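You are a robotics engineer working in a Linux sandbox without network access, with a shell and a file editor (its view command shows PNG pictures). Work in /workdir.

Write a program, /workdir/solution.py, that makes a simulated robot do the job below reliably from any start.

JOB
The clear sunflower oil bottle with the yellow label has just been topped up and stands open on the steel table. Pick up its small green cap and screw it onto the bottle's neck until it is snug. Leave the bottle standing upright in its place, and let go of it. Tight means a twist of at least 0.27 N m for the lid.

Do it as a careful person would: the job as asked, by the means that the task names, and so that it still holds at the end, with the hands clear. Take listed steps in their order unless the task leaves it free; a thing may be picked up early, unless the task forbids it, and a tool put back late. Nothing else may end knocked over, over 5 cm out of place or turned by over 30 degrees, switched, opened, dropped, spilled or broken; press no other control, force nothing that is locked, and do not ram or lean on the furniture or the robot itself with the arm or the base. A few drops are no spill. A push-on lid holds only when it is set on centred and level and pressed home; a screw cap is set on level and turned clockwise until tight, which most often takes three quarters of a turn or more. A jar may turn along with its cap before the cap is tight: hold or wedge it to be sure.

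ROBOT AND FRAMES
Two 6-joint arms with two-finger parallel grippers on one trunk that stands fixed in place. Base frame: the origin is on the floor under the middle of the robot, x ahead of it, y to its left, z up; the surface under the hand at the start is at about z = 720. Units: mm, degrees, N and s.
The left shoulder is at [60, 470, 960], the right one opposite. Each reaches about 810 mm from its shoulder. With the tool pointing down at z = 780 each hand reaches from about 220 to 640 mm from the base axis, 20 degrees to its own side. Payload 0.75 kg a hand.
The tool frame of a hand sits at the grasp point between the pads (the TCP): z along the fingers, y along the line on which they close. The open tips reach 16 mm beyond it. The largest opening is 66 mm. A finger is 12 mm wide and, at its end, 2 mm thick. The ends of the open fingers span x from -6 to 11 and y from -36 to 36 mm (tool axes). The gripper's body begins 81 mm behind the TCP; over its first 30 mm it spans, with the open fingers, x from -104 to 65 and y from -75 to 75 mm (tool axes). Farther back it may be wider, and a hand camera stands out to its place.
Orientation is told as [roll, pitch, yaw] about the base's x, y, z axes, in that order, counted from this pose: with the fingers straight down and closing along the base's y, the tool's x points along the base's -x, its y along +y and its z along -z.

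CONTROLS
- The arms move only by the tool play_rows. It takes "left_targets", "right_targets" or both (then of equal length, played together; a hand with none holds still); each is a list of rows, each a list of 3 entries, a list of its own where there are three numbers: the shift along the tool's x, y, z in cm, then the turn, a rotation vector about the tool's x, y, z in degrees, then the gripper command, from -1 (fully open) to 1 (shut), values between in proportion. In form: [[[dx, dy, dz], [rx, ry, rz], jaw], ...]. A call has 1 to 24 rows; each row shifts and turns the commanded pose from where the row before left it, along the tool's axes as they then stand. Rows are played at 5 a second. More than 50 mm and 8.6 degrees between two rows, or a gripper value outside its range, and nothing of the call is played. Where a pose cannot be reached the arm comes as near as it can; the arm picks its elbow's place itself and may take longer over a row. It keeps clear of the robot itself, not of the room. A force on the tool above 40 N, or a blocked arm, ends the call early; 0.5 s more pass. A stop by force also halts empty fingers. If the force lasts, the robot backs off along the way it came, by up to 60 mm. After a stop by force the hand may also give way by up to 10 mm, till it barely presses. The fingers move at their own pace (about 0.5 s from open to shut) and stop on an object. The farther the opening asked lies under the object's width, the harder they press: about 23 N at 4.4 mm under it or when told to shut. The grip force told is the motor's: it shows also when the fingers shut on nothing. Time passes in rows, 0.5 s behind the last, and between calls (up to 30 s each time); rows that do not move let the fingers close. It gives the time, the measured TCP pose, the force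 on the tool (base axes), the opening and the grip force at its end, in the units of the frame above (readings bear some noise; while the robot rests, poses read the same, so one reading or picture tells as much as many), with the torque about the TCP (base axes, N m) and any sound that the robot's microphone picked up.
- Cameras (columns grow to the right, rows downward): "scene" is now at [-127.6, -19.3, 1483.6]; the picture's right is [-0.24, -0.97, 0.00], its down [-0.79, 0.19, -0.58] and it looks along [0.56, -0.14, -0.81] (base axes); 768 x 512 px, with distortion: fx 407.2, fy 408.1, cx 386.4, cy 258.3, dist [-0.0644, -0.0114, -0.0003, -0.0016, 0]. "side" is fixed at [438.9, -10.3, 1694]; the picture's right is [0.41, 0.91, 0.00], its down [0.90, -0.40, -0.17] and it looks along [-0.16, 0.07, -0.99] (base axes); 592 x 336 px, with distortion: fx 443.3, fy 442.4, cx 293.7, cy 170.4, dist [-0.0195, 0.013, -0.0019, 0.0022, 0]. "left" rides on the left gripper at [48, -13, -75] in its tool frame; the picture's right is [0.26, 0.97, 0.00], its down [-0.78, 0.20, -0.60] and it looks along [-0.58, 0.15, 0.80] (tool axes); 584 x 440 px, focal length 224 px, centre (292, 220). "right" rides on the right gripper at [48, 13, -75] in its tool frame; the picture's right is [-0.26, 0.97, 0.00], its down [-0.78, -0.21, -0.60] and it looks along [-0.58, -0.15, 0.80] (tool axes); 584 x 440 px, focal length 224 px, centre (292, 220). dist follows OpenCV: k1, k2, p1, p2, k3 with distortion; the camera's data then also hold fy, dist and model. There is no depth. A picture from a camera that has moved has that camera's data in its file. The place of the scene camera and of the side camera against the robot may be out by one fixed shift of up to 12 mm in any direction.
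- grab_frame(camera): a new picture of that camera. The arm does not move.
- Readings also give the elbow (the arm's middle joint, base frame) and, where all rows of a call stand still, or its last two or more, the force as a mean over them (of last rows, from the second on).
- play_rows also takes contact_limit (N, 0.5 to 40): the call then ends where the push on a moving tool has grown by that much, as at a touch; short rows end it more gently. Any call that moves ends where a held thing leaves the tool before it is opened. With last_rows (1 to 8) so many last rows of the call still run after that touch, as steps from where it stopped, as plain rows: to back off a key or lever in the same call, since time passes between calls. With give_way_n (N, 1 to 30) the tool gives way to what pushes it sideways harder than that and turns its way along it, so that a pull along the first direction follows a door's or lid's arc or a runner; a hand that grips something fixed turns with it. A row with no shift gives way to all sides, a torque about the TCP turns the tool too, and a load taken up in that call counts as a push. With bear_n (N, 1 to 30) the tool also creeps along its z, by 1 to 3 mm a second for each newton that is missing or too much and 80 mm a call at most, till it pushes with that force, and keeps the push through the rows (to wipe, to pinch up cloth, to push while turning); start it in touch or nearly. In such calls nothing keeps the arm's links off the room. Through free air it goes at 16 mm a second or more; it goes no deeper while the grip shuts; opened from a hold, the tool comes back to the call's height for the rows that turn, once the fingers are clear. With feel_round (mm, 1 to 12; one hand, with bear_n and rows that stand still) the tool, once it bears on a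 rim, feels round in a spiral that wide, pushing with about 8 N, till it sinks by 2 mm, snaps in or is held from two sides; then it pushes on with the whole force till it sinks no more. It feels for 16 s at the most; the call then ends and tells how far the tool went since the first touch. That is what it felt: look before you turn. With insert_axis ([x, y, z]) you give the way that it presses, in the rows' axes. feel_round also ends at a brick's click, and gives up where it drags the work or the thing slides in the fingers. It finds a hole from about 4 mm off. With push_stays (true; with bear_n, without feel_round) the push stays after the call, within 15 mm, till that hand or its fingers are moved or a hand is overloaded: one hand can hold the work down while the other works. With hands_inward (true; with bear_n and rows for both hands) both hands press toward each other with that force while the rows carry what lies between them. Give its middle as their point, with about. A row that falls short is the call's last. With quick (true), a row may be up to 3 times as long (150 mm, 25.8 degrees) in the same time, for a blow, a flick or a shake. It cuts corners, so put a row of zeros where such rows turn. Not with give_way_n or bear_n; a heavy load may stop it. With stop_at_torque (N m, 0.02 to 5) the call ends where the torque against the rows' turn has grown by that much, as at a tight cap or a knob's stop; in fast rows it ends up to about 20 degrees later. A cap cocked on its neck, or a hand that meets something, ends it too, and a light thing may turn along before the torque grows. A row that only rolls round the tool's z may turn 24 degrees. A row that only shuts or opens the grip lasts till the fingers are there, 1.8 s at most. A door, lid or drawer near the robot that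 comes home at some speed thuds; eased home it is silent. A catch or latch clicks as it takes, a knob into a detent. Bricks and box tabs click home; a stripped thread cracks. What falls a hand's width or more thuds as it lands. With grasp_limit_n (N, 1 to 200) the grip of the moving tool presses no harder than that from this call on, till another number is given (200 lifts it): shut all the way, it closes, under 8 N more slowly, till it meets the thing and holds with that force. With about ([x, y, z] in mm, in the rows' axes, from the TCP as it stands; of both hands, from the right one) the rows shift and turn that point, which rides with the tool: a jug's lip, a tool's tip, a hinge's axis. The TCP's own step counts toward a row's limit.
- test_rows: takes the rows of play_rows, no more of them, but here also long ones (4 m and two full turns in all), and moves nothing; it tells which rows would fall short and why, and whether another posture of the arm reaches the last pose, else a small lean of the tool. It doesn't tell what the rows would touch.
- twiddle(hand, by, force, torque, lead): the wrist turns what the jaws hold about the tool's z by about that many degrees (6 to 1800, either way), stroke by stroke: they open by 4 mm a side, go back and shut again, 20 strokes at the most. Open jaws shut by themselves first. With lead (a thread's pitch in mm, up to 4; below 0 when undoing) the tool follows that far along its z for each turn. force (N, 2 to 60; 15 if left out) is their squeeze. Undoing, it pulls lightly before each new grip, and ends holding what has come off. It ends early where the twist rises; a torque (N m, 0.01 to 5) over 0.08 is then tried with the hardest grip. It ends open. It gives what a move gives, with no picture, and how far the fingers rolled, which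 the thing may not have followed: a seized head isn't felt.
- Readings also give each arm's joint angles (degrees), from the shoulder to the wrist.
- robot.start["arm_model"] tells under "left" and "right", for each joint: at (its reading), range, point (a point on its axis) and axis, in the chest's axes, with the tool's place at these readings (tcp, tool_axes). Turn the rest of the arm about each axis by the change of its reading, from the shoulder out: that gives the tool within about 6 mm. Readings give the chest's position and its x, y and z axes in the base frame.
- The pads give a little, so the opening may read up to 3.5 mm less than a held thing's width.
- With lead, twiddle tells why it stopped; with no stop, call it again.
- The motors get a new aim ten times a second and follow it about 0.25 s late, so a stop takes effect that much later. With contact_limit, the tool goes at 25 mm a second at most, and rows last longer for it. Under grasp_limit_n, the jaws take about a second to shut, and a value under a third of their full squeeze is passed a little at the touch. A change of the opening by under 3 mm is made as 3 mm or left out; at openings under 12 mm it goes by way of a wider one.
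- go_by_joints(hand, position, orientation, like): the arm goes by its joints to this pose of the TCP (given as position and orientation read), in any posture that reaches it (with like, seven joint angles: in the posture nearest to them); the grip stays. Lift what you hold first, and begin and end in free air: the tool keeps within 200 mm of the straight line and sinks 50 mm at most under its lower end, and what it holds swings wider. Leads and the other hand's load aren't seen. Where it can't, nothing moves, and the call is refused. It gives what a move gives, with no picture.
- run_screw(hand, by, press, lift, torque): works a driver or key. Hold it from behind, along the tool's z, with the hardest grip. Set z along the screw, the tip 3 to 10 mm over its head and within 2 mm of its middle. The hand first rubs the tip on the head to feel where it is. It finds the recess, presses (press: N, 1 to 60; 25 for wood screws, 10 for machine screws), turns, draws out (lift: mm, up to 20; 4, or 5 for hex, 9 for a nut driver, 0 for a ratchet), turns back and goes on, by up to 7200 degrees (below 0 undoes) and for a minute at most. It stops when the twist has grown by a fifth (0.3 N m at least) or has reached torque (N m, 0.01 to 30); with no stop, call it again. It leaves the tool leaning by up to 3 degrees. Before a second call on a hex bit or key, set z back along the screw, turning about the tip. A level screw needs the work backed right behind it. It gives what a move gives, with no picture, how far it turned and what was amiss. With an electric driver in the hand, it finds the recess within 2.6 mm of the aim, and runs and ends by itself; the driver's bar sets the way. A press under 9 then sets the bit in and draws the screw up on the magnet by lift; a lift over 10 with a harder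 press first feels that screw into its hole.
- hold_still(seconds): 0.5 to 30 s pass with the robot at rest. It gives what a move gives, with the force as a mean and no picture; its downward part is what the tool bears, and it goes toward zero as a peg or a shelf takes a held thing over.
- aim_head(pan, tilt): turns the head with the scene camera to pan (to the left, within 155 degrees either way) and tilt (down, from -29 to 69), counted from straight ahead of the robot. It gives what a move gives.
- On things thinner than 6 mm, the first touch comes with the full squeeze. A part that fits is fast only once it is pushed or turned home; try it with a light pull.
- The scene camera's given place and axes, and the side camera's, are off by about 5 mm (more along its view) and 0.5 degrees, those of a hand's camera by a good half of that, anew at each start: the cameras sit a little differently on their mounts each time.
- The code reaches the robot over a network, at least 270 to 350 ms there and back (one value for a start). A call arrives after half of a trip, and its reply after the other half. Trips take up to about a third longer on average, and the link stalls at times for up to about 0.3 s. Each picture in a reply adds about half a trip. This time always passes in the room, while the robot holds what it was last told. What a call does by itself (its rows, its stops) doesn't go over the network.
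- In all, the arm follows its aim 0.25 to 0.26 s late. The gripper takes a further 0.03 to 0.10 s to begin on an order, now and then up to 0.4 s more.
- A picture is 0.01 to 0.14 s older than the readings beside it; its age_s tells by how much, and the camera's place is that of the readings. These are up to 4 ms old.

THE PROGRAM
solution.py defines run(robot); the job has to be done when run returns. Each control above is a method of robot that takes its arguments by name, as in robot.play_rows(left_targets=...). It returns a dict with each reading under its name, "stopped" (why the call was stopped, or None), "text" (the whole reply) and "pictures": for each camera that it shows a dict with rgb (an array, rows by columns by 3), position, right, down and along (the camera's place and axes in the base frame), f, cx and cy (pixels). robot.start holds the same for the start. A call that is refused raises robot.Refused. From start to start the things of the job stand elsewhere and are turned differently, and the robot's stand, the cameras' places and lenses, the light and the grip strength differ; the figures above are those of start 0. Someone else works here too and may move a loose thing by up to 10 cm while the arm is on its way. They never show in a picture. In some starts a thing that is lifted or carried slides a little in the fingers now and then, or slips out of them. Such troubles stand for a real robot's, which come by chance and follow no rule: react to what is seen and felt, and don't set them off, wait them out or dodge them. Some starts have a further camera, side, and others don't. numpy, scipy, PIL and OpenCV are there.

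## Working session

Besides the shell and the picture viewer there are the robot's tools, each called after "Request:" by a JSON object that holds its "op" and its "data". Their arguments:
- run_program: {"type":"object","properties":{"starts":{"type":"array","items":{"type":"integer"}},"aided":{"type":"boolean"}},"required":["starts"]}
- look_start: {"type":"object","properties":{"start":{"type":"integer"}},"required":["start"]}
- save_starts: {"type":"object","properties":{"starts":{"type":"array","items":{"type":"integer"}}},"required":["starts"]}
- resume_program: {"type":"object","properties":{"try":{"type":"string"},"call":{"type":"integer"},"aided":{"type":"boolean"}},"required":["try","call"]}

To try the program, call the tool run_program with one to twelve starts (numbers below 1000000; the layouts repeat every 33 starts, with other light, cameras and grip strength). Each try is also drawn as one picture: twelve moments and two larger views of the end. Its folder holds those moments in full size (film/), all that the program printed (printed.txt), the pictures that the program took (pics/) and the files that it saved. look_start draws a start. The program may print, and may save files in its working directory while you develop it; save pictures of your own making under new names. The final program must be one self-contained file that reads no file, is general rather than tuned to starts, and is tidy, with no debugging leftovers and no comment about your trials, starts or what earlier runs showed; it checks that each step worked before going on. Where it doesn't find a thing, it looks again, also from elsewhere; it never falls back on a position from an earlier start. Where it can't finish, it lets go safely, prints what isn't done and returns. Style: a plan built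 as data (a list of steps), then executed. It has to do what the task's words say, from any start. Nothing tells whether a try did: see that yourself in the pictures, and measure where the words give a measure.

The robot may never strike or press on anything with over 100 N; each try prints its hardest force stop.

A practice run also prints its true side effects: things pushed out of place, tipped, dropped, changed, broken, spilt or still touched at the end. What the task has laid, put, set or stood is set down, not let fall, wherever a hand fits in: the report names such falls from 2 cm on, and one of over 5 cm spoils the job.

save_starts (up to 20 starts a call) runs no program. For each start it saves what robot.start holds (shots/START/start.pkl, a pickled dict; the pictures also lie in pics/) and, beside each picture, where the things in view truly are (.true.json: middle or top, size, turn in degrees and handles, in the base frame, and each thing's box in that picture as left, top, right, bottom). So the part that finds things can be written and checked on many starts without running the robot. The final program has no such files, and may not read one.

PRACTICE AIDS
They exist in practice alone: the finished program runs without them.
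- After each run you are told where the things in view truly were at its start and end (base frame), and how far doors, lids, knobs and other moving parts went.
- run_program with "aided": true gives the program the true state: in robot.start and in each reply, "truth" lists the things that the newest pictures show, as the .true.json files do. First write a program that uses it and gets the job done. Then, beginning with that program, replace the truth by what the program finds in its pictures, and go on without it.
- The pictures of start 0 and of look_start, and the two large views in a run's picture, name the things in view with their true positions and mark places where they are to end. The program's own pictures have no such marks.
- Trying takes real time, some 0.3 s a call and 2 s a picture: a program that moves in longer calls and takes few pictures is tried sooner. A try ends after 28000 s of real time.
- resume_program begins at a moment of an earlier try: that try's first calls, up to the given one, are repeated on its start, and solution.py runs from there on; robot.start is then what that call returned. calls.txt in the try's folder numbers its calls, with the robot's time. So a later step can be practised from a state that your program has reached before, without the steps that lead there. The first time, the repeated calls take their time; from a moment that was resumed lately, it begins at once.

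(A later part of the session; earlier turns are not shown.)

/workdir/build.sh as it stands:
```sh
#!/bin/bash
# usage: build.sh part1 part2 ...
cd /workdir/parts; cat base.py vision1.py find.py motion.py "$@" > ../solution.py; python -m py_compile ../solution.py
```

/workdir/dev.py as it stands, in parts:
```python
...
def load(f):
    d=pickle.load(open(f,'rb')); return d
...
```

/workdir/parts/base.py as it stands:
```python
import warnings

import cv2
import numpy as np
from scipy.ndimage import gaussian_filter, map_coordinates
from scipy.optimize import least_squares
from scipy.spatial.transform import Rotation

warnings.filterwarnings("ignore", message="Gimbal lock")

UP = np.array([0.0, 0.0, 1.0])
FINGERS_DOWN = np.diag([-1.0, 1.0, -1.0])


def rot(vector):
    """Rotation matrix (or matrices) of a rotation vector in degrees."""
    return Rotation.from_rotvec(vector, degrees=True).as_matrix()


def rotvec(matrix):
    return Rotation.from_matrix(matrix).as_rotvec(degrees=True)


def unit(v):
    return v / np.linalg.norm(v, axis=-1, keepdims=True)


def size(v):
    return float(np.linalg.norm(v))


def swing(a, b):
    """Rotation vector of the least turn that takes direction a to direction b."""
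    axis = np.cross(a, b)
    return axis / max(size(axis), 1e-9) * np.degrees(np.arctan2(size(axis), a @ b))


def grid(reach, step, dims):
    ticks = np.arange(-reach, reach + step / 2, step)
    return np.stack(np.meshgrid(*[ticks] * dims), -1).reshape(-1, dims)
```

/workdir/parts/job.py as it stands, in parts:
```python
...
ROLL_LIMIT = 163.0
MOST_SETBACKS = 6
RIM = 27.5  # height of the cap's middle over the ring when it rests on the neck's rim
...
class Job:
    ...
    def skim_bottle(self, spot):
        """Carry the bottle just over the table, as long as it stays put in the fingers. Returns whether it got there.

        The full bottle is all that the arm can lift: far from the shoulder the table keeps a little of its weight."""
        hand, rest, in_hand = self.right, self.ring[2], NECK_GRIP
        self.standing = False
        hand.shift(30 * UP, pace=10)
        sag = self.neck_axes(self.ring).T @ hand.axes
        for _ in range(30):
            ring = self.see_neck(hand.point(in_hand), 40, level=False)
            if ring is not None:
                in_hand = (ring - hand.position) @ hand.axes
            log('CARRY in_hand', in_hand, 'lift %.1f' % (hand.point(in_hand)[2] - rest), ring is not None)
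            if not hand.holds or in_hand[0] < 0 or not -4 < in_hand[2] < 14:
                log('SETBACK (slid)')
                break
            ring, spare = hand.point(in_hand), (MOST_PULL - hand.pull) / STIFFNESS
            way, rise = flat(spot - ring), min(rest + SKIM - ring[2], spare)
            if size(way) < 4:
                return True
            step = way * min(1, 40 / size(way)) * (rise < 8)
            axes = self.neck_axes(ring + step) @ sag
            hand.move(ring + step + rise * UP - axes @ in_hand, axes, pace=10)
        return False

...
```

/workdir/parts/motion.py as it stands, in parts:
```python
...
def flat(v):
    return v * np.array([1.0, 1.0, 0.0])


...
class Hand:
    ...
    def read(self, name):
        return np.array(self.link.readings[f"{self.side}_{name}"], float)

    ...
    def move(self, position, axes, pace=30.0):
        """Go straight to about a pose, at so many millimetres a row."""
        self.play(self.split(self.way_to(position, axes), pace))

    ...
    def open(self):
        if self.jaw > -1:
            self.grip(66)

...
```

```bash
cd /workdir; python stats.py runs/026_* | cut -c1-150; grep -h "NOTE final" runs/026_*/log.txt | tr '\n' ' '; echo; for r in runs/026_*; do echo -n "$(grep -c '^CAP' $r/log.txt) "; done; echo; sed -n '/== make_room/,/== pick_cap/p' runs/026_start1004/log.txt | grep -v TEXT | sed -E "s/ T\[[^]]*\]//; s/  +/ /g; s/s[0-9]+_right_make_room.pkl//; s/\('lid'[^)]*\), //" | cut -c1-150 | head -60
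```

```text
026_start1001 grip 23.9 turned 284.0 slip -3.0 tw 0.62 13 lidmoved 0 botmoved 1 home 10 yaw 1 maxtilt 2 []
026_start1002 grip 33.3 turned 264.0 slip -7.0 tw 0.52 8 lidmoved 0 botmoved 1 home 11 yaw -8 maxtilt 3 []
026_start1003 grip 25.8 turned 271.0 slip -2.0 tw 0.64 10 lidmoved 0 botmoved 1 home 7 yaw -2 maxtilt 2 []
026_start1004 grip 32.9 turned 281.0 slip -4.0 tw 0.61 8 lidmoved 0 botmoved 1 home 7 yaw -9 maxtilt 3 ['stopped in row 4 (right hand): the force', 's
026_start1005 grip 33.2 turned 262.0 slip -8.0 tw 0.51 8 lidmoved 0 botmoved 1 home 5 yaw -11 maxtilt 3 []
026_start1006 grip 27.9 turned 263.0 slip -1.0 tw 0.62 5 lidmoved 0 botmoved 1 home 10 yaw 3 maxtilt 2 ['(slid)']
026_start1007 grip 33.3 turned 265.0 slip -8.0 tw 0.55 9 lidmoved 0 botmoved 1 home 9 yaw -15 maxtilt 3 []
026_start1008 grip 28.5 turned 284.0 slip -3.0 tw 0.6 10 lidmoved 0 botmoved 0 home 9 yaw -3 maxtilt 2 []
026_start1009 grip 26.1 turned 269.0 slip -5.0 tw 0.6 11 lidmoved 0 botmoved 1 home 11 yaw -4 maxtilt 3 []
026_start1010 grip 32.9 turned 264.0 slip -7.0 tw 0.61 9 lidmoved 0 botmoved 0 home 11 yaw -7 maxtilt 3 []
026_start1011 grip 32.4 turned 269.0 slip -1.0 tw 0.61 8 lidmoved 0 botmoved 1 home 6 yaw 3 maxtilt 3 ['(slid)']
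026_start1012 grip 33.1 turned 280.0 slip -1.0 tw 0.62 7 lidmoved 0 botmoved 1 home 2 yaw -3 maxtilt 2 []
NOTE final [-3.8 -0.6  0.8] NOTE final [-2.8 -0.5 -0.9] NOTE final [-0.1 -2.9  3.3] NOTE final [-1.6  1.1  1.8] NOTE final [-0.9  0.8 -5.1] NOTE final [ 0.8 -3.8  7.2] NOTE final [-0.8 -1.1  7.6] NOTE final [-2.1 -1.4 -0.7] NOTE final [-0.8  0.4  0.6] NOTE final [-1.7 -1.9  3.3] NOTE final [-2.   2.4  3.5] NOTE final [ 0.1 -2.3  2.6] 
5 8 5 9 8 7 6 6 5 4 6 4 
== make_room
 #21 t33.6 pr left=1 l p[ 310.3 340.3 1119.5] F[12.1 -5.2 10.4] gap 65.9/0.0 q[ 27.6 -13.7 0. 93.3 -0.2 100.4 2.6] 
 #22 t35.0 pr right=3 r p[531.4 9.9 960.7] F[ 4.4 7.8 -9.8] gap 32.5/32.7 q[ 53.6 41.8 0. 83. 46.3 -41.1 148.2] 
 #23  [('sun', [532.0, 21.0, 857.0], -69.0, 0)]
CARRY in_hand [11. -0.2 8.1] lift -0.8 True
 #24 t36.9 pr right=2 r p[531.1 9.9 961.1] F[ 0.9 1.8 -13.6] gap 32.5/32.8 q[ 53.7 41.3 0. 83. 47.9 -40. 146.4] 
 #25  [('sun', [531.0, 20.0, 857.0], -69.0, 0)]
CARRY in_hand [11.1 -0.3 7.2] lift -0.4 True
 #26 t39.0 pr right=2 r p[530.9 10.1 962. ] F[ -0.6 -0.9 -15.1] gap 32.5/33.3 q[ 53.7 41.3 0. 82.9 48. -39.8 145.4] 
 #27  [('sun', [532.0, 19.0, 858.0], -69.0, 1)]
CARRY in_hand [11.4 -0.1 7.2] lift 0.7 True
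 #28 t40.8 pr right=1 r p[530.7 11.1 965.5] F[ 1.2 2.4 -14.2] gap 32.5/33.0 q[ 53.7 41.2 0. 82.8 47.2 -40. 146.9] 
 #29  [('sun', [532.0, 23.0, 861.0], -69.0, 1)]
CARRY in_hand [11.1 -0.3 7.7] lift 4.0 True
 #30 t43.0 pr right=5 r p[528.4 -2.4 961. ] F[-10. -14.8 1.3] gap 32.5/33.2 q[ 53.2 39.7 0. 86.5 45.7 -41.3 148.8] stopped in row 4 (right hand): the 
SETBACK stopped in row 4 (right hand): the force on the tool passed its limit at 40 N (the readings are from after the stop); the commanded pose is no
== make_room
 #31 t44.1 pr left=1 l p[ 309.4 340.5 1119.6] F[-4.4 3.1 -6.2] gap 65.9/0.1 q[ 27.6 -13.8 0. 93.5 -0.2 100.4 2.6] 
 #32 t46.2 pr right=6 r p[529.8 -0.7 960.9] F[ -8. -12.4 9.3] gap 32.5/32.5 q[ 53.1 40.7 0. 86. 43.9 -42.8 150. ] 
 #33 t48.6 pr right=17 contact_limit=7 r p[532.6 0.4 960.8] F[ 3.1 4.4 -1.9] gap 32.5/32.7 q[ 53. 42. 0. 85.2 42. -45.1 152. ] stopped in row 8 (right
 #34 t50.2 pr right=3 r p[532.6 0.1 960.3] F[-0.2 0.4 -1. ] gap 65.5/0.1 q[ 53. 42. 0. 85.2 42.2 -45.1 151.7] 
 #35  [('sun', [529.0, 8.0, 856.0], -70.0, 0)]
 #36 t54.4 pr right=12 r p[530.4 -2.4 973.3] F[3.3 0.7 4.8] gap 65.5/0.1 q[ 52.9 39.8 0. 86.4 42.1 -44.1 152.5] 
 #37 t57.5 pr right=11 r p[529.9 -2.7 961.5] F[1.5 2.1 5.9] gap 65.5/0.0 q[ 53.1 41. 0. 86.5 42.3 -44.8 152.7] 
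 #38  [('sun', [529.0, 8.0, 856.0], -70.0, 0)]
 #39 t60.1 pr right=3 r p[529.2 -3.3 960.1] F[-2.7 -3.5 5. ] gap 32.8/33.4 q[ 53.2 41.1 0. 86.5 42.8 -45. 152.3] 
 #40 t61.5 pr right=3 r p[528.4 -2.9 960.5] F[ 2.5 2.5 -11. ] gap 32.5/33.2 q[ 53.3 40.1 0. 86.4 45.6 -42.4 149.5] 
 #41  [('sun', [529.0, 8.0, 857.0], -70.0, 0)]
CARRY in_hand [11.4 -0.2 6.9] lift -0.2 True
 #42 t63.5 pr right=2 r p[527.9 -2.5 961. ] F[ 0.6 1.7 -13.1] gap 32.5/32.6 q[ 53.3 39.7 0. 86.3 46.9 -41.3 148.1] 
 #43  [('sun', [528.0, 8.0, 857.0], -70.0, 0)]
CARRY in_hand [10.8 -0.4 7.3] lift -0.4 True
 #44 t65.4 pr right=2 r p[528. -2.4 961.5] F[ 3.7 5.9 -14.9] gap 32.5/32.7 q[ 53.3 39.6 0. 86.3 47. -41. 147.3] 
 #45  [('sun', [529.0, 7.0, 857.0], -70.0, 1)]
CARRY in_hand [11.2 -0. 6.6] lift 0.5 True
 #46 t67.1 pr right=1 r p[527.8 -1.7 963. ] F[ 3.7 4.3 -16.9] gap 32.5/32.9 q[ 53.3 39.5 0. 86.3 46.7 -41. 147.8] 
 #47  [('sun', [529.0, 9.0, 859.0], -70.0, 1)]
CARRY in_hand [11.6 -0.3 6.9] lift 2.4 True
 #48 t69.3 pr right=5 r p[524.8 -13.1 960.9] F[-10. -14.5 1.6] gap 32.5/32.9 q[ 53. 38.2 0. 89.2 46.1 -42.4 149.3] stopped in row 4 (right hand): the 
SETBACK stopped in row 4 (right hand): the force on the tool passed its limit at 40 N (the readings are from after the stop); the commanded pose is no
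== make_room
 #49 t70.4 pr left=1 l p[ 309.9 340.5 1120.4] F[-0.5 0.8 -0.4] gap 65.9/0.0 q[ 27.5 -13.7 0. 93.2 -0.1 100.5 2.6] 
 #50 t72.4 pr right=6 r p[526.9 -11.6 960.4] F[ -8.5 -10.3 10.4] gap 32.5/32.5 q[ 53. 39.3 0. 88.6 44.2 -44. 150.6] 
 #51 t75.1 pr right=17 contact_limit=7 r p[529.5 -10.2 960.4] F[-1.1 -0.8 -1.1] gap 32.5/32.8 q[ 52.9 40.6 0. 87.8 42.2 -46.4 152.2] stopped in row 9 
 #52 t76.8 pr right=3 r p[529.6 -10.6 960.2] F[-0.8 -0.4 -0.4] gap 65.5/0.0 q[ 52.9 40.6 0. 87.8 42.5 -46.4 152.1] 
 #53  [('sun', [526.0, -3.0, 856.0], -72.0, 0)]
 #54 t81.1 pr right=12 r p[526.9 -13.5 974.2] F[1.9 2.3 5.2] gap 65.5/0.1 q[ 52.7 38.3 0. 89.4 41.4 -45.5 153.6] 
 #55 t84.2 pr right=11 r p[525.1 -14.8 961. ] F[1.6 1.2 4.9] gap 65.5/0.1 q[ 52.9 39.2 0. 89.9 42. -46. 153.7] 
 #56  [('sun', [526.0, -3.0, 856.0], -72.0, 0)]
 #57 t86.9 pr right=3 r p[524.7 -14.9 960.5] F[5. 5.2 4.7] gap 32.5/33.0 q[ 52.9 39.2 0. 90. 41.9 -46.1 153.7] 
 #58 t88.4 pr right=3 r p[523.4 -14.7 960.9] F[ 4.7 6.3 -10.4] gap 32.5/32.8 q[ 53.1 38.2 0. 90. 44.8 -43.6 151.1] 
 #59  [('sun', [525.0, -3.0, 857.0], -72.0, 0)]
CARRY in_hand [11.3 -0.2 8.3] lift 0.0 True
 #60 t90.2 pr right=1 r p[522.9 -14.6 961.2] F[ 2.9 5. -15. ] gap 32.5/32.7 q[ 53.1 37.7 0. 90. 45.9 -42.4 149.6] 
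 #61  [('sun', [525.0, -4.0, 857.0], -72.0, 1)]
CARRY in_hand [11.2 -0.1 8.6] lift 0.0 True
 #62 t92.0 pr right=1 r p[523.1 -14.5 961.7] F[ 3.9 5.9 -16.2] gap 32.5/33.3 q[ 53.1 37.7 0. 89.9 46. -42.2 149.1] 
 #63  [('sun', [525.0, -5.0, 857.0], -72.0, 1)]
CARRY in_hand [10.5 -0.7 9.6] lift -0.3 True
 #64 t94.5 pr right=5 r p[512.5 -49.7 974.6] F[ 12.4 16.2 -14.3] gap 32.5/33.4 q[ 52. 31.9 0. 98.8 43.6 -45.5 153.1] 
```

```bash
cd /workdir && python - <<'EOF'
s=open('parts/job.py').read()
def rep(a,b):
    global s
    assert s.count(a)==1,(s.count(a),a)
    s=s.replace(a,b)
rep('''            hand.move(ring + step + rise * UP - axes @ in_hand, axes, pace=10)
''','''            pace = np.interp(size(flat(ring - hand.shoulder)), [560, 640], [10, 3])
            hand.move(ring + step + rise * UP - axes @ in_hand, axes, pace)
''')
rep("MOST_SETBACKS = 6","MOST_SETBACKS = 10")
open('parts/job.py','w').write(s)
EOF
./build.sh devhook.py job.py && echo ok
```

```text
ok
```

Request:
{"op": "run_program", "data": {"starts": [1004,1037,1070,1103,1023,1056], "aided": true}}

```text
start 1004: the program ran to its end; ended at 382 s after 218 calls; force stops 3, the hardest at 40 N; side effects: none; picture: runs/027_start1004/film.png
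truly, at the start (base frame, mm): lid middle [510.0, 130.0, 729.0], turned -90.0 degrees; sunflower oil bottle middle [532.0, 21.0, 856.0], turned -69.0 degrees
truly, at the end (base frame, mm): lid middle [530.0, 16.0, 987.0], turned -124.0 degrees; sunflower oil bottle middle [530.0, 16.0, 856.0], turned -78.0 degrees; kitchen scale tare button middle [664.0, -5.0, 739.0], slid to -0.0 (shut 0.0, open 2.0)
truly, parts that move: kitchen scale tare button slides from 0 (shut) to 2 (open) mm: -0 at the start, -0 to -0 on the way, -0 at the end; right table drawer slides from 0 (shut) to 380 (open) mm: 0 at the start, 0 to 0 on the way, 0 at the end; middle table drawer slides from 0 (shut) to 380 (open) mm: 0 at the start, 0 to 0 on the way, 0 at the end; press plate turns from 0 (shut) to 112 (open) degrees: -0 at the start, -0 to -0 on the way, -0 at the end
make room to reach the cap: stopped in row 5 (right hand): the force on the tool passed its limit at 40 N (the readings are from after the stop); the commanded pose is now the measured one
make room to reach the cap: stopped in row 10 (right hand): the force on the tool passed its limit at 40 N (the readings are from after the stop); the commanded pose is now the measured one
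make room to reach the cap: stopped in row 8 (right hand): the force on the tool passed its limit at 40 N (the readings are from after the stop); the commanded pose is now the measured one
Done: the cap took 0.62 N m.

start 1037: the program ran to its end; ended at 392 s after 221 calls; force stops 3, the hardest at 40 N; side effects: none; picture: runs/027_start1037/film.png
truly, at the start (base frame, mm): lid middle [510.0, 130.0, 729.0], turned -90.0 degrees; sunflower oil bottle middle [532.0, 21.0, 856.0], turned -69.0 degrees
truly, at the end (base frame, mm): lid middle [532.0, 17.0, 987.0], turned -121.0 degrees; sunflower oil bottle middle [532.0, 17.0, 856.0], turned -79.0 degrees; kitchen scale tare button middle [664.0, -5.0, 739.0], slid to -0.0 (shut 0.0, open 2.0)
truly, parts that move: kitchen scale tare button slides from 0 (shut) to 2 (open) mm: -0 at the start, -0 to -0 on the way, -0 at the end; right table drawer slides from 0 (shut) to 380 (open) mm: 0 at the start, 0 to 0 on the way, 0 at the end; middle table drawer slides from 0 (shut) to 380 (open) mm: 0 at the start, 0 to 0 on the way, 0 at the end; press plate turns from 0 (shut) to 112 (open) degrees: -0 at the start, -0 to -0 on the way, -0 at the end
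make room to reach the cap: stopped in row 6 (right hand): the force on the tool passed its limit at 40 N (the readings are from after the stop); the commanded pose is now the measured one
make room to reach the cap: stopped in row 7 (right hand): the force on the tool passed its limit at 40 N (the readings are from after the stop); the commanded pose is now the measured one
make room to reach the cap: stopped in row 11 (right hand): the force on the tool passed its limit at 40 N (the readings are from after the stop); the commanded pose is now the measured one
Done: the cap took 0.76 N m.

start 1070: the program ran to its end; ended at 347 s after 199 calls; force stops 2, the hardest at 40 N; side effects: none; picture: runs/027_start1070/film.png
truly, at the start (base frame, mm): lid middle [510.0, 130.0, 729.0], turned -90.0 degrees; sunflower oil bottle middle [532.0, 21.0, 856.0], turned -69.0 degrees
truly, at the end (base frame, mm): lid middle [537.0, 15.0, 987.0], turned -123.0 degrees; sunflower oil bottle middle [537.0, 15.0, 856.0], turned -75.0 degrees; kitchen scale tare button middle [664.0, -5.0, 739.0], slid to -0.0 (shut 0.0, open 2.0)
truly, parts that move: kitchen scale tare button slides from 0 (shut) to 2 (open) mm: -0 at the start, -0 to -0 on the way, -0 at the end; right table drawer slides from 0 (shut) to 380 (open) mm: 0 at the start, 0 to 0 on the way, 0 at the end; middle table drawer slides from 0 (shut) to 380 (open) mm: 0 at the start, 0 to 0 on the way, 0 at the end; press plate turns from 0 (shut) to 112 (open) degrees: -0 at the start, -0 to -0 on the way, -0 at the end
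make room to reach the cap: stopped in row 5 (right hand): the force on the tool passed its limit at 40 N (the readings are from after the stop); the commanded pose is now the measured one
make room to reach the cap: stopped in row 6 (right hand): the force on the tool passed its limit at 40 N (the readings are from after the stop); the commanded pose is now the measured one
Done: the cap took 0.75 N m.

start 1103: the program ran to its end; ended at 357 s after 211 calls; force stops 2, the hardest at 40 N; side effects: none; picture: runs/027_start1103/film.png
truly, at the start (base frame, mm): lid middle [510.0, 130.0, 729.0], turned -90.0 degrees; sunflower oil bottle middle [532.0, 21.0, 856.0], turned -69.0 degrees
truly, at the end (base frame, mm): lid middle [535.0, 17.0, 988.0], turned -125.0 degrees; sunflower oil bottle middle [535.0, 17.0, 856.0], turned -79.0 degrees; kitchen scale tare button middle [664.0, -5.0, 739.0], slid to -0.0 (shut 0.0, open 2.0)
truly, parts that move: kitchen scale tare button slides from 0 (shut) to 2 (open) mm: -0 at the start, -0 to -0 on the way, -0 at the end; right table drawer slides from 0 (shut) to 380 (open) mm: 0 at the start, 0 to 0 on the way, 0 at the end; middle table drawer slides from 0 (shut) to 380 (open) mm: 0 at the start, 0 to 0 on the way, 0 at the end; press plate turns from 0 (shut) to 112 (open) degrees: -0 at the start, -0 to -0 on the way, -0 at the end
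make room to reach the cap: stopped in row 10 (right hand): the force on the tool passed its limit at 40 N (the readings are from after the stop); the commanded pose is now the measured one
make room to reach the cap: stopped in row 11 (right hand): the force on the tool passed its limit at 40 N (the readings are from after the stop); the commanded pose is now the measured one
Done: the cap took 0.70 N m.

start 1023: the program ran to its end; ended at 267 s after 159 calls; force stops 1, the hardest at 40 N; side effects: none; picture: runs/027_start1023/film.png
truly, at the start (base frame, mm): lid middle [410.0, 130.0, 729.0], turned -90.0 degrees; sunflower oil bottle middle [448.0, 41.0, 856.0], turned 6.0 degrees
truly, at the end (base frame, mm): lid middle [449.0, 34.0, 987.0], turned -105.0 degrees; sunflower oil bottle middle [449.0, 34.0, 856.0], turned 10.0 degrees; kitchen scale tare button middle [564.0, -5.0, 739.0], slid to -0.0 (shut 0.0, open 2.0)
truly, parts that move: kitchen scale tare button slides from 0 (shut) to 2 (open) mm: -0 at the start, -0 to -0 on the way, -0 at the end; middle table drawer slides from 0 (shut) to 380 (open) mm: 0 at the start, 0 to 0 on the way, 0 at the end; press plate turns from 0 (shut) to 112 (open) degrees: -0 at the start, -0 to -0 on the way, -0 at the end
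make room to reach the cap: stopped in row 8 (right hand): the force on the tool passed its limit at 40 N (the readings are from after the stop); the commanded pose is now the measured one
Done: the cap took 0.63 N m.

start 1056: the program ran to its end; ended at 384 s after 224 calls; force stops 0; side effects: none; picture: runs/027_start1056/film.png
truly, at the start (base frame, mm): lid middle [410.0, 130.0, 729.0], turned -90.0 degrees; sunflower oil bottle middle [448.0, 41.0, 856.0], turned 6.0 degrees
truly, at the end (base frame, mm): lid middle [449.0, 41.0, 988.0], turned -117.0 degrees; sunflower oil bottle middle [449.0, 41.0, 856.0], turned 19.0 degrees; kitchen scale tare button middle [564.0, -5.0, 739.0], slid to -0.0 (shut 0.0, open 2.0)
truly, parts that move: kitchen scale tare button slides from 0 (shut) to 2 (open) mm: -0 at the start, -0 to -0 on the way, -0 at the end; middle table drawer slides from 0 (shut) to 380 (open) mm: 0 at the start, 0 to 0 on the way, 0 at the end; press plate turns from 0 (shut) to 112 (open) degrees: -0 at the start, -0 to -0 on the way, -0 at the end
make room to reach the cap: stopped in row 6 (right hand): the held thing left the tool; the commanded pose is now the measured one
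Done: the cap took 0.60 N m.
```

```bash
cd /workdir && for r in 027_start1037 027_start1023; do echo "## $r"; sed -n '/== make_room/,/== pick_cap/p' runs/$r/log.txt | grep -E "pr right|CARRY|SETB" | grep -vE "gap 6|contact_limit" | sed -E "s/ T\[[^]]*\]//; s/ gap [^ ]*//; s/  +/ /g; s/CARRY in_hand \[[^]]*\]/    ->/; s/stopped in row ([0-9]+).*/STOP \1/; s/ True//" | grep -v SETB | awk '/^ #/{printf "\n%s",$0;next}{printf " %s",$0}' | cut -c1-140; echo; done; python - <<'EOF'
import pickle,numpy as np
np.set_printoptions(precision=2,suppress=True)
import glob
s=pickle.load(open(sorted(glob.glob('/workdir/shots/*/start.pkl'))[0],'rb'))['arm_model']['right']
for k in ('at','point','axis'): print(k,np.array(s[k]).tolist() if k=='at' else np.round(s[k],2).tolist())
EOF
```

```text
## 027_start1037

 #22 t35.8 pr right=3 r p[532.4 10.3 960.2] F[ 4.3 7. -9.1] q[ 53.6 41.8 0. 82.6 47.4 -40.3 146.8]      -> lift -0.9
 #24 t38.3 pr right=4 r p[532.2 10.5 960.5] F[ 2.6 4.1 -12.3] q[ 53.6 41.5 0. 82.4 48.9 -39.2 145.2]      -> lift -0.6
 #26 t40.8 pr right=4 r p[532.6 10.4 960.8] F[ -0.2 1.4 -13.2] q[ 53.6 41.3 0. 82.4 49.4 -38.9 144.4]      -> lift -0.2
 #28 t43.2 pr right=4 r p[532.6 10.8 962.8] F[ 2.6 3.5 -16. ] q[ 53.6 41.3 0. 82.2 49.4 -38.9 144.2]      -> lift 2.3
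 #30 t45.9 pr right=14 r p[527.7 5.4 961. ] F[-8.8 -9.7 -0.5] q[ 53.6 40.3 0. 84.8 47.5 -40. 146.8] STOP 6
 #32 t49.0 pr right=6 r p[529.1 6. 960.5] F[-6.9 -9.8 9.6] q[ 53.5 41.1 0. 84.6 44.9 -41.5 148.9] 
 #36 t56.0 pr right=3 r p[532.2 6.8 959.3] F[0.1 0.5 0.5] q[ 53.4 42.4 0. 83.8 43.2 -43.6 150.3] 
 #37 t57.5 pr right=3 r p[531.9 6.4 959.8] F[ 4.8 6.9 -12.7] q[ 53.4 41.4 0. 83.8 46.1 -41. 147.7]      -> lift -0.0
 #39 t59.9 pr right=4 r p[531.2 6.8 960.6] F[ 0.7 1.4 -15.4] q[ 53.4 41. 0. 83.7 47.6 -39.8 145.5]      -> lift 1.0
 #41 t62.2 pr right=3 r p[531.1 7.5 962.7] F[ 7.9 9.7 -15.9] q[ 53.4 40.9 0. 83.6 47.2 -39.7 146.1]      -> lift 3.5
 #43 t65.1 pr right=14 r p[524. -2.7 960.2] F[-5.4 -6.5 -0.4] q[ 53.5 39.2 0. 87.4 45.8 -41.3 148.3] STOP 7
 #45 t68.2 pr right=6 r p[526.3 -2.8 959.7] F[ -7.5 -10.2 9.2] q[ 53.2 39.9 0. 87.1 44.1 -42.7 150. ] 
 #49 t74.9 pr right=3 r p[527.5 -2.3 959.4] F[ 0.2 -0.7 -0.5] q[ 53.3 40.8 0. 86.8 42.9 -44.5 150.8] 
 #50 t76.4 pr right=3 r p[526.6 -1.4 960.4] F[ 6. 9.5 -12.1] q[ 53.3 39.7 0. 86.7 45.1 -41.4 147.9]      -> lift 0.5
 #52 t78.8 pr right=4 r p[526.7 -2. 961. ] F[ 6.8 8.8 -15.3] q[ 53.2 39.3 0. 86.8 46.3 -40.5 146.6]      -> lift 0.5
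 #54 t81.2 pr right=4 r p[526.4 -1.8 961.9] F[ 7.8 9.9 -17.2] q[ 53.2 39.1 0. 86.8 46.5 -40.2 146.3]      -> lift 1.5
 #56 t84.9 pr right=14 r p[522.1 -25. 961.1] F[-8.3 -9.6 0. ] q[ 52.3 36.2 0. 92.6 44.3 -42.3 149.4] STOP 11
 #58 t88.1 pr right=6 r p[524. -23.2 961. ] F[ -8. -10.7 9.6] q[ 52.3 37.2 0. 92. 42.8 -43.8 150.7] 
 #65 t102.3 pr right=3 r p[522.3 -25.8 960.9] F[2.8 0.1 3.9] q[ 52.5 37.6 0. 92.8 41.5 -46.6 154. ] 
 #66 t103.7 pr right=3 r p[521.1 -26. 961.5] F[ 4.5 5.8 -10.8] q[ 52.6 36.6 0. 92.8 44.3 -44.1 151.4]      -> lift -1.1
 #68 t106.2 pr right=4 r p[520.7 -26.2 962. ] F[ 7.4 8.9 -15.6] q[ 52.6 36. 0. 92.8 45.6 -42.7 149.5]      -> lift -1.3
 #70 t108.4 pr right=3 r p[520.5 -26.4 962.5] F[ 6.2 7.6 -14.8] q[ 52.6 35.9 0. 92.8 45.7 -42.6 149.2]      -> lift -0.4
 #72 t110.8 pr right=4 r p[520.6 -25.9 969.7] F[ 2.6 1.7 -15.9] q[ 52.8 35.5 0. 92.5 46.1 -43.1 149.6]      -> lift 7.3
 #74 t115.2 pr right=14 r p[513.6 -61.1 981.8] F[ 12.1 15. -14.4] q[ 51.3 30.2 0. 100.7 43.1 -46. 153.3]      -> lift 19.0
 #76 t117.8 pr right=5 r p[511.1 -83.5 974.7] F[ 12.3 13.9 -16.1] q[ 50.4 28.6 0. 104.9 42.9 -47.7 154.3]      -> lift 11.7
 #78 t120.6 pr right=6 r p[510.2 -85.7 978.3] F[ 3.3 2.5 -3.1] q[ 50.3 28.5 0. 105.6 41.6 -49.6 156.6] 

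## 027_start1023

 #23 t39.0 pr right=3 r p[444. 31.1 966.9] F[ 4.5 10.2 -9.8] q[ 61.4 35.3 0. 95.3 42.5 -46.5 154.4]      -> lift 0.1
 #25 t41.6 pr right=4 r p[443.6 31.4 967.2] F[ 0.5 0.6 -14.8] q[ 61.4 34.8 0. 95.3 43.4 -45. 153.1]      -> lift 0.1
 #27 t44.3 pr right=4 r p[443.3 32.2 968.3] F[ 3.8 7.1 -14.2] q[ 61.4 34.7 0. 95.2 43.1 -44.9 152.8]      -> lift 1.0
 #29 t46.5 pr right=3 r p[444.6 31.4 970.4] F[ -0.3 -1.3 -18.1] q[ 61.4 34.6 0. 95. 43.8 -45. 152.3]      -> lift 3.7
 #31 t49.7 pr right=14 r p[433. 21.2 967. ] F[ -6.6 -11.4 1. ] q[ 62. 32.9 0. 99.2 42.4 -47.1 154.8] STOP 8
 #33 t52.8 pr right=6 r p[435.3 21.5 966.5] F[ -6. -11.8 9.9] q[ 61.8 33.7 0. 99. 40.8 -48.7 156.5] 
 #41 t69.8 pr right=3 r p[437.3 22.1 965.1] F[3. 4.3 5.9] q[ 61.5 34.9 0. 98.6 39.1 -50.6 158.4] 
 #42 t71.2 pr right=3 r p[436.3 22.2 965.4] F[ 5.9 10.8 -11.3] q[ 61.7 33.7 0. 98.6 41.5 -47.7 155.7]      -> lift -0.1
 #44 t73.5 pr right=3 r p[435.7 21.5 966. ] F[ 6.7 12.4 -15.6] q[ 61.8 33.1 0. 98.7 42.9 -46.5 154.1]      -> lift -0.0
 #46 t75.7 pr right=3 r p[435. 22.5 966.6] F[ 8.5 14. -18.2] q[ 61.7 33. 0. 98.7 42.5 -46.2 153.8]      -> lift 0.7
 #48 t79.3 pr right=10 r p[407.8 -2.3 976.1] F[ 10.7 18.9 -16.6] q[ 63.1 27.5 0. 108.2 39.9 -50.5 158.4]      -> lift 10.6
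 #50 t82.2 pr right=6 r p[377.3 -27.9 979.6] F[ 9.2 17.7 -15.7] q[ 65.3 22.3 0. 117.3 39.6 -54.6 160.5]      -> lift 14.0
 #52 t84.4 pr right=3 r p[356.5 -43.6 977.9] F[ 8.2 16.3 -16.5] q[ 67. 19.6 0. 122.9 39.4 -57.1 162.3]      -> lift 12.1
 #54 t87.3 pr right=6 r p[355.6 -45.6 984.2] F[1.4 3. 3.2] q[ 67.1 19.5 0. 123.4 38.4 -59.6 164.5] 

at [61.91, 31.24, 0.0, 36.77, 0.02, 112.81, 61.77]
point [[60.0, -470.0, -48.0], [60.0, -470.0, 0.0], [60.0, -470.0, 0.0], [157.2, -287.8, 225.6], [244.6, -124.2, 300.5], [288.2, -42.4, 338.0], [287.5, -43.7, 233.2]]
axis [[0.0, 0.0, 1.0], [-0.88, 0.47, 0.0], [0.0, 0.0, 0.0], [-0.88, 0.47, 0.0], [0.44, 0.82, 0.37], [-0.88, 0.47, 0.0], [-0.01, -0.01, -1.0]]
```

```bash
cd /workdir && python - <<'EOF'
s=open('parts/job.py').read()
a='''            pace = np.interp(size(flat(ring - hand.shoulder)), [560, 640], [10, 3])
            hand.move(ring + step + rise * UP - axes @ in_hand, axes, pace)
'''
assert a in s
open('parts/job.py','w').write(s.replace(a,'''            hand.move(ring + step + rise * UP - axes @ in_hand, axes, pace=10)
'''))
EOF
python stats.py runs/027_* | cut -c1-140; grep -B6 -A14 "SETBACK stopped" runs/027_start1056/log.txt | grep -v TEXT | sed -E "s/ q\[[^]]*\]//; s/ T\[[^]]*\]//; s/  +/ /g; s/s[0-9]+_right_make_room.pkl//; s/\('lid'[^)]*\), //" | cut -c1-130
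```

```text
027_start1004 grip 32.9 turned 270.0 slip -6.0 tw 0.62 10 lidmoved 0 botmoved 1 home 5 yaw -10 maxtilt 3 ['stopped in row 5 (right hand): th
027_start1023 grip 30.7 turned 270.0 slip 0.0 tw 0.63 13 lidmoved 0 botmoved 1 home 7 yaw 4 maxtilt 2 ['stopped in row 8 (right hand): the f
027_start1037 grip 33.3 turned 271.0 slip -3.0 tw 0.76 10 lidmoved 0 botmoved 1 home 4 yaw -11 maxtilt 4 ['stopped in row 6 (right hand): th
027_start1056 grip 33.4 turned 278.0 slip 0.0 tw 0.6 5 lidmoved 0 botmoved 1 home 1 yaw 13 maxtilt 3 ['(slid)', '(slid)', 'stopped in row 6 
027_start1070 grip 32.9 turned 270.0 slip -2.0 tw 0.75 9 lidmoved 0 botmoved 1 home 7 yaw -6 maxtilt 4 ['stopped in row 5 (right hand): the 
027_start1103 grip 29.0 turned 270.0 slip -8.0 tw 0.7 13 lidmoved 0 botmoved 1 home 5 yaw -11 maxtilt 3 ['stopped in row 10 (right hand): th
 #44 t67.0 pr right=10 r p[453.5 -28.6 990. ] F[ 9.2 17.9 -3.3] gap 29.8/32.7 
 #45  [('sun', [466.0, -9.0, 858.0], 12.0, 2)]
CARRY in_hand [-18.9 -1. 22.6] lift -4.9 True
SETBACK (slid)
 #46 t70.3 pr right=6 r p[454.5 -33.7 994.9] F[ 1.6 0.5 -0.6] gap 0.0/25.8 stopped in row 6 (right hand): the held thing left the 
SETBACK stopped in row 6 (right hand): the held thing left the tool; the commanded pose is now the measured one
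== make_room
 #47 t71.3 pr left=1 l p[ 310.1 340.4 1120.8] F[ 6.4 -2. 8.1] gap 66.0/0.1 
 #48 t73.1 pr right=3 r p[454.7 -33.8 994.9] F[-1. -2.8 -0.4] gap 66.0/0.2 
 #49  [('sun', [469.0, -5.0, 856.0], 11.0, 0)]
 #50 t77.1 pr right=11 r p[467.8 -15.1 976.4] F[3.5 2.7 6.1] gap 66.0/0.0 
 #51 t80.1 pr right=11 r p[466.3 -16. 966.8] F[2.6 2.1 4.6] gap 66.0/0.1 
 #52  [('sun', [469.0, -5.0, 856.0], 11.0, 0)]
 #53 t82.7 pr right=3 r p[465.5 -16.1 965.9] F[2.4 2. 2.9] gap 32.0/32.8 
 #54 t84.1 pr right=3 r p[464.8 -16.4 966.5] F[ 5.6 9.5 -11. ] gap 31.8/33.1 
 #55  [('sun', [469.0, -6.0, 857.0], 11.0, 0)]
CARRY in_hand [9.5 0.3 7.3] lift -0.4 True
 #56 t85.9 pr right=2 r p[464.5 -16.7 966.7] F[ 4.8 8.6 -15.5] gap 31.8/33.0 
 #57  [('sun', [468.0, -6.0, 857.0], 11.0, 0)]
CARRY in_hand [9.7 0.1 6.9] lift -0.1 True
```

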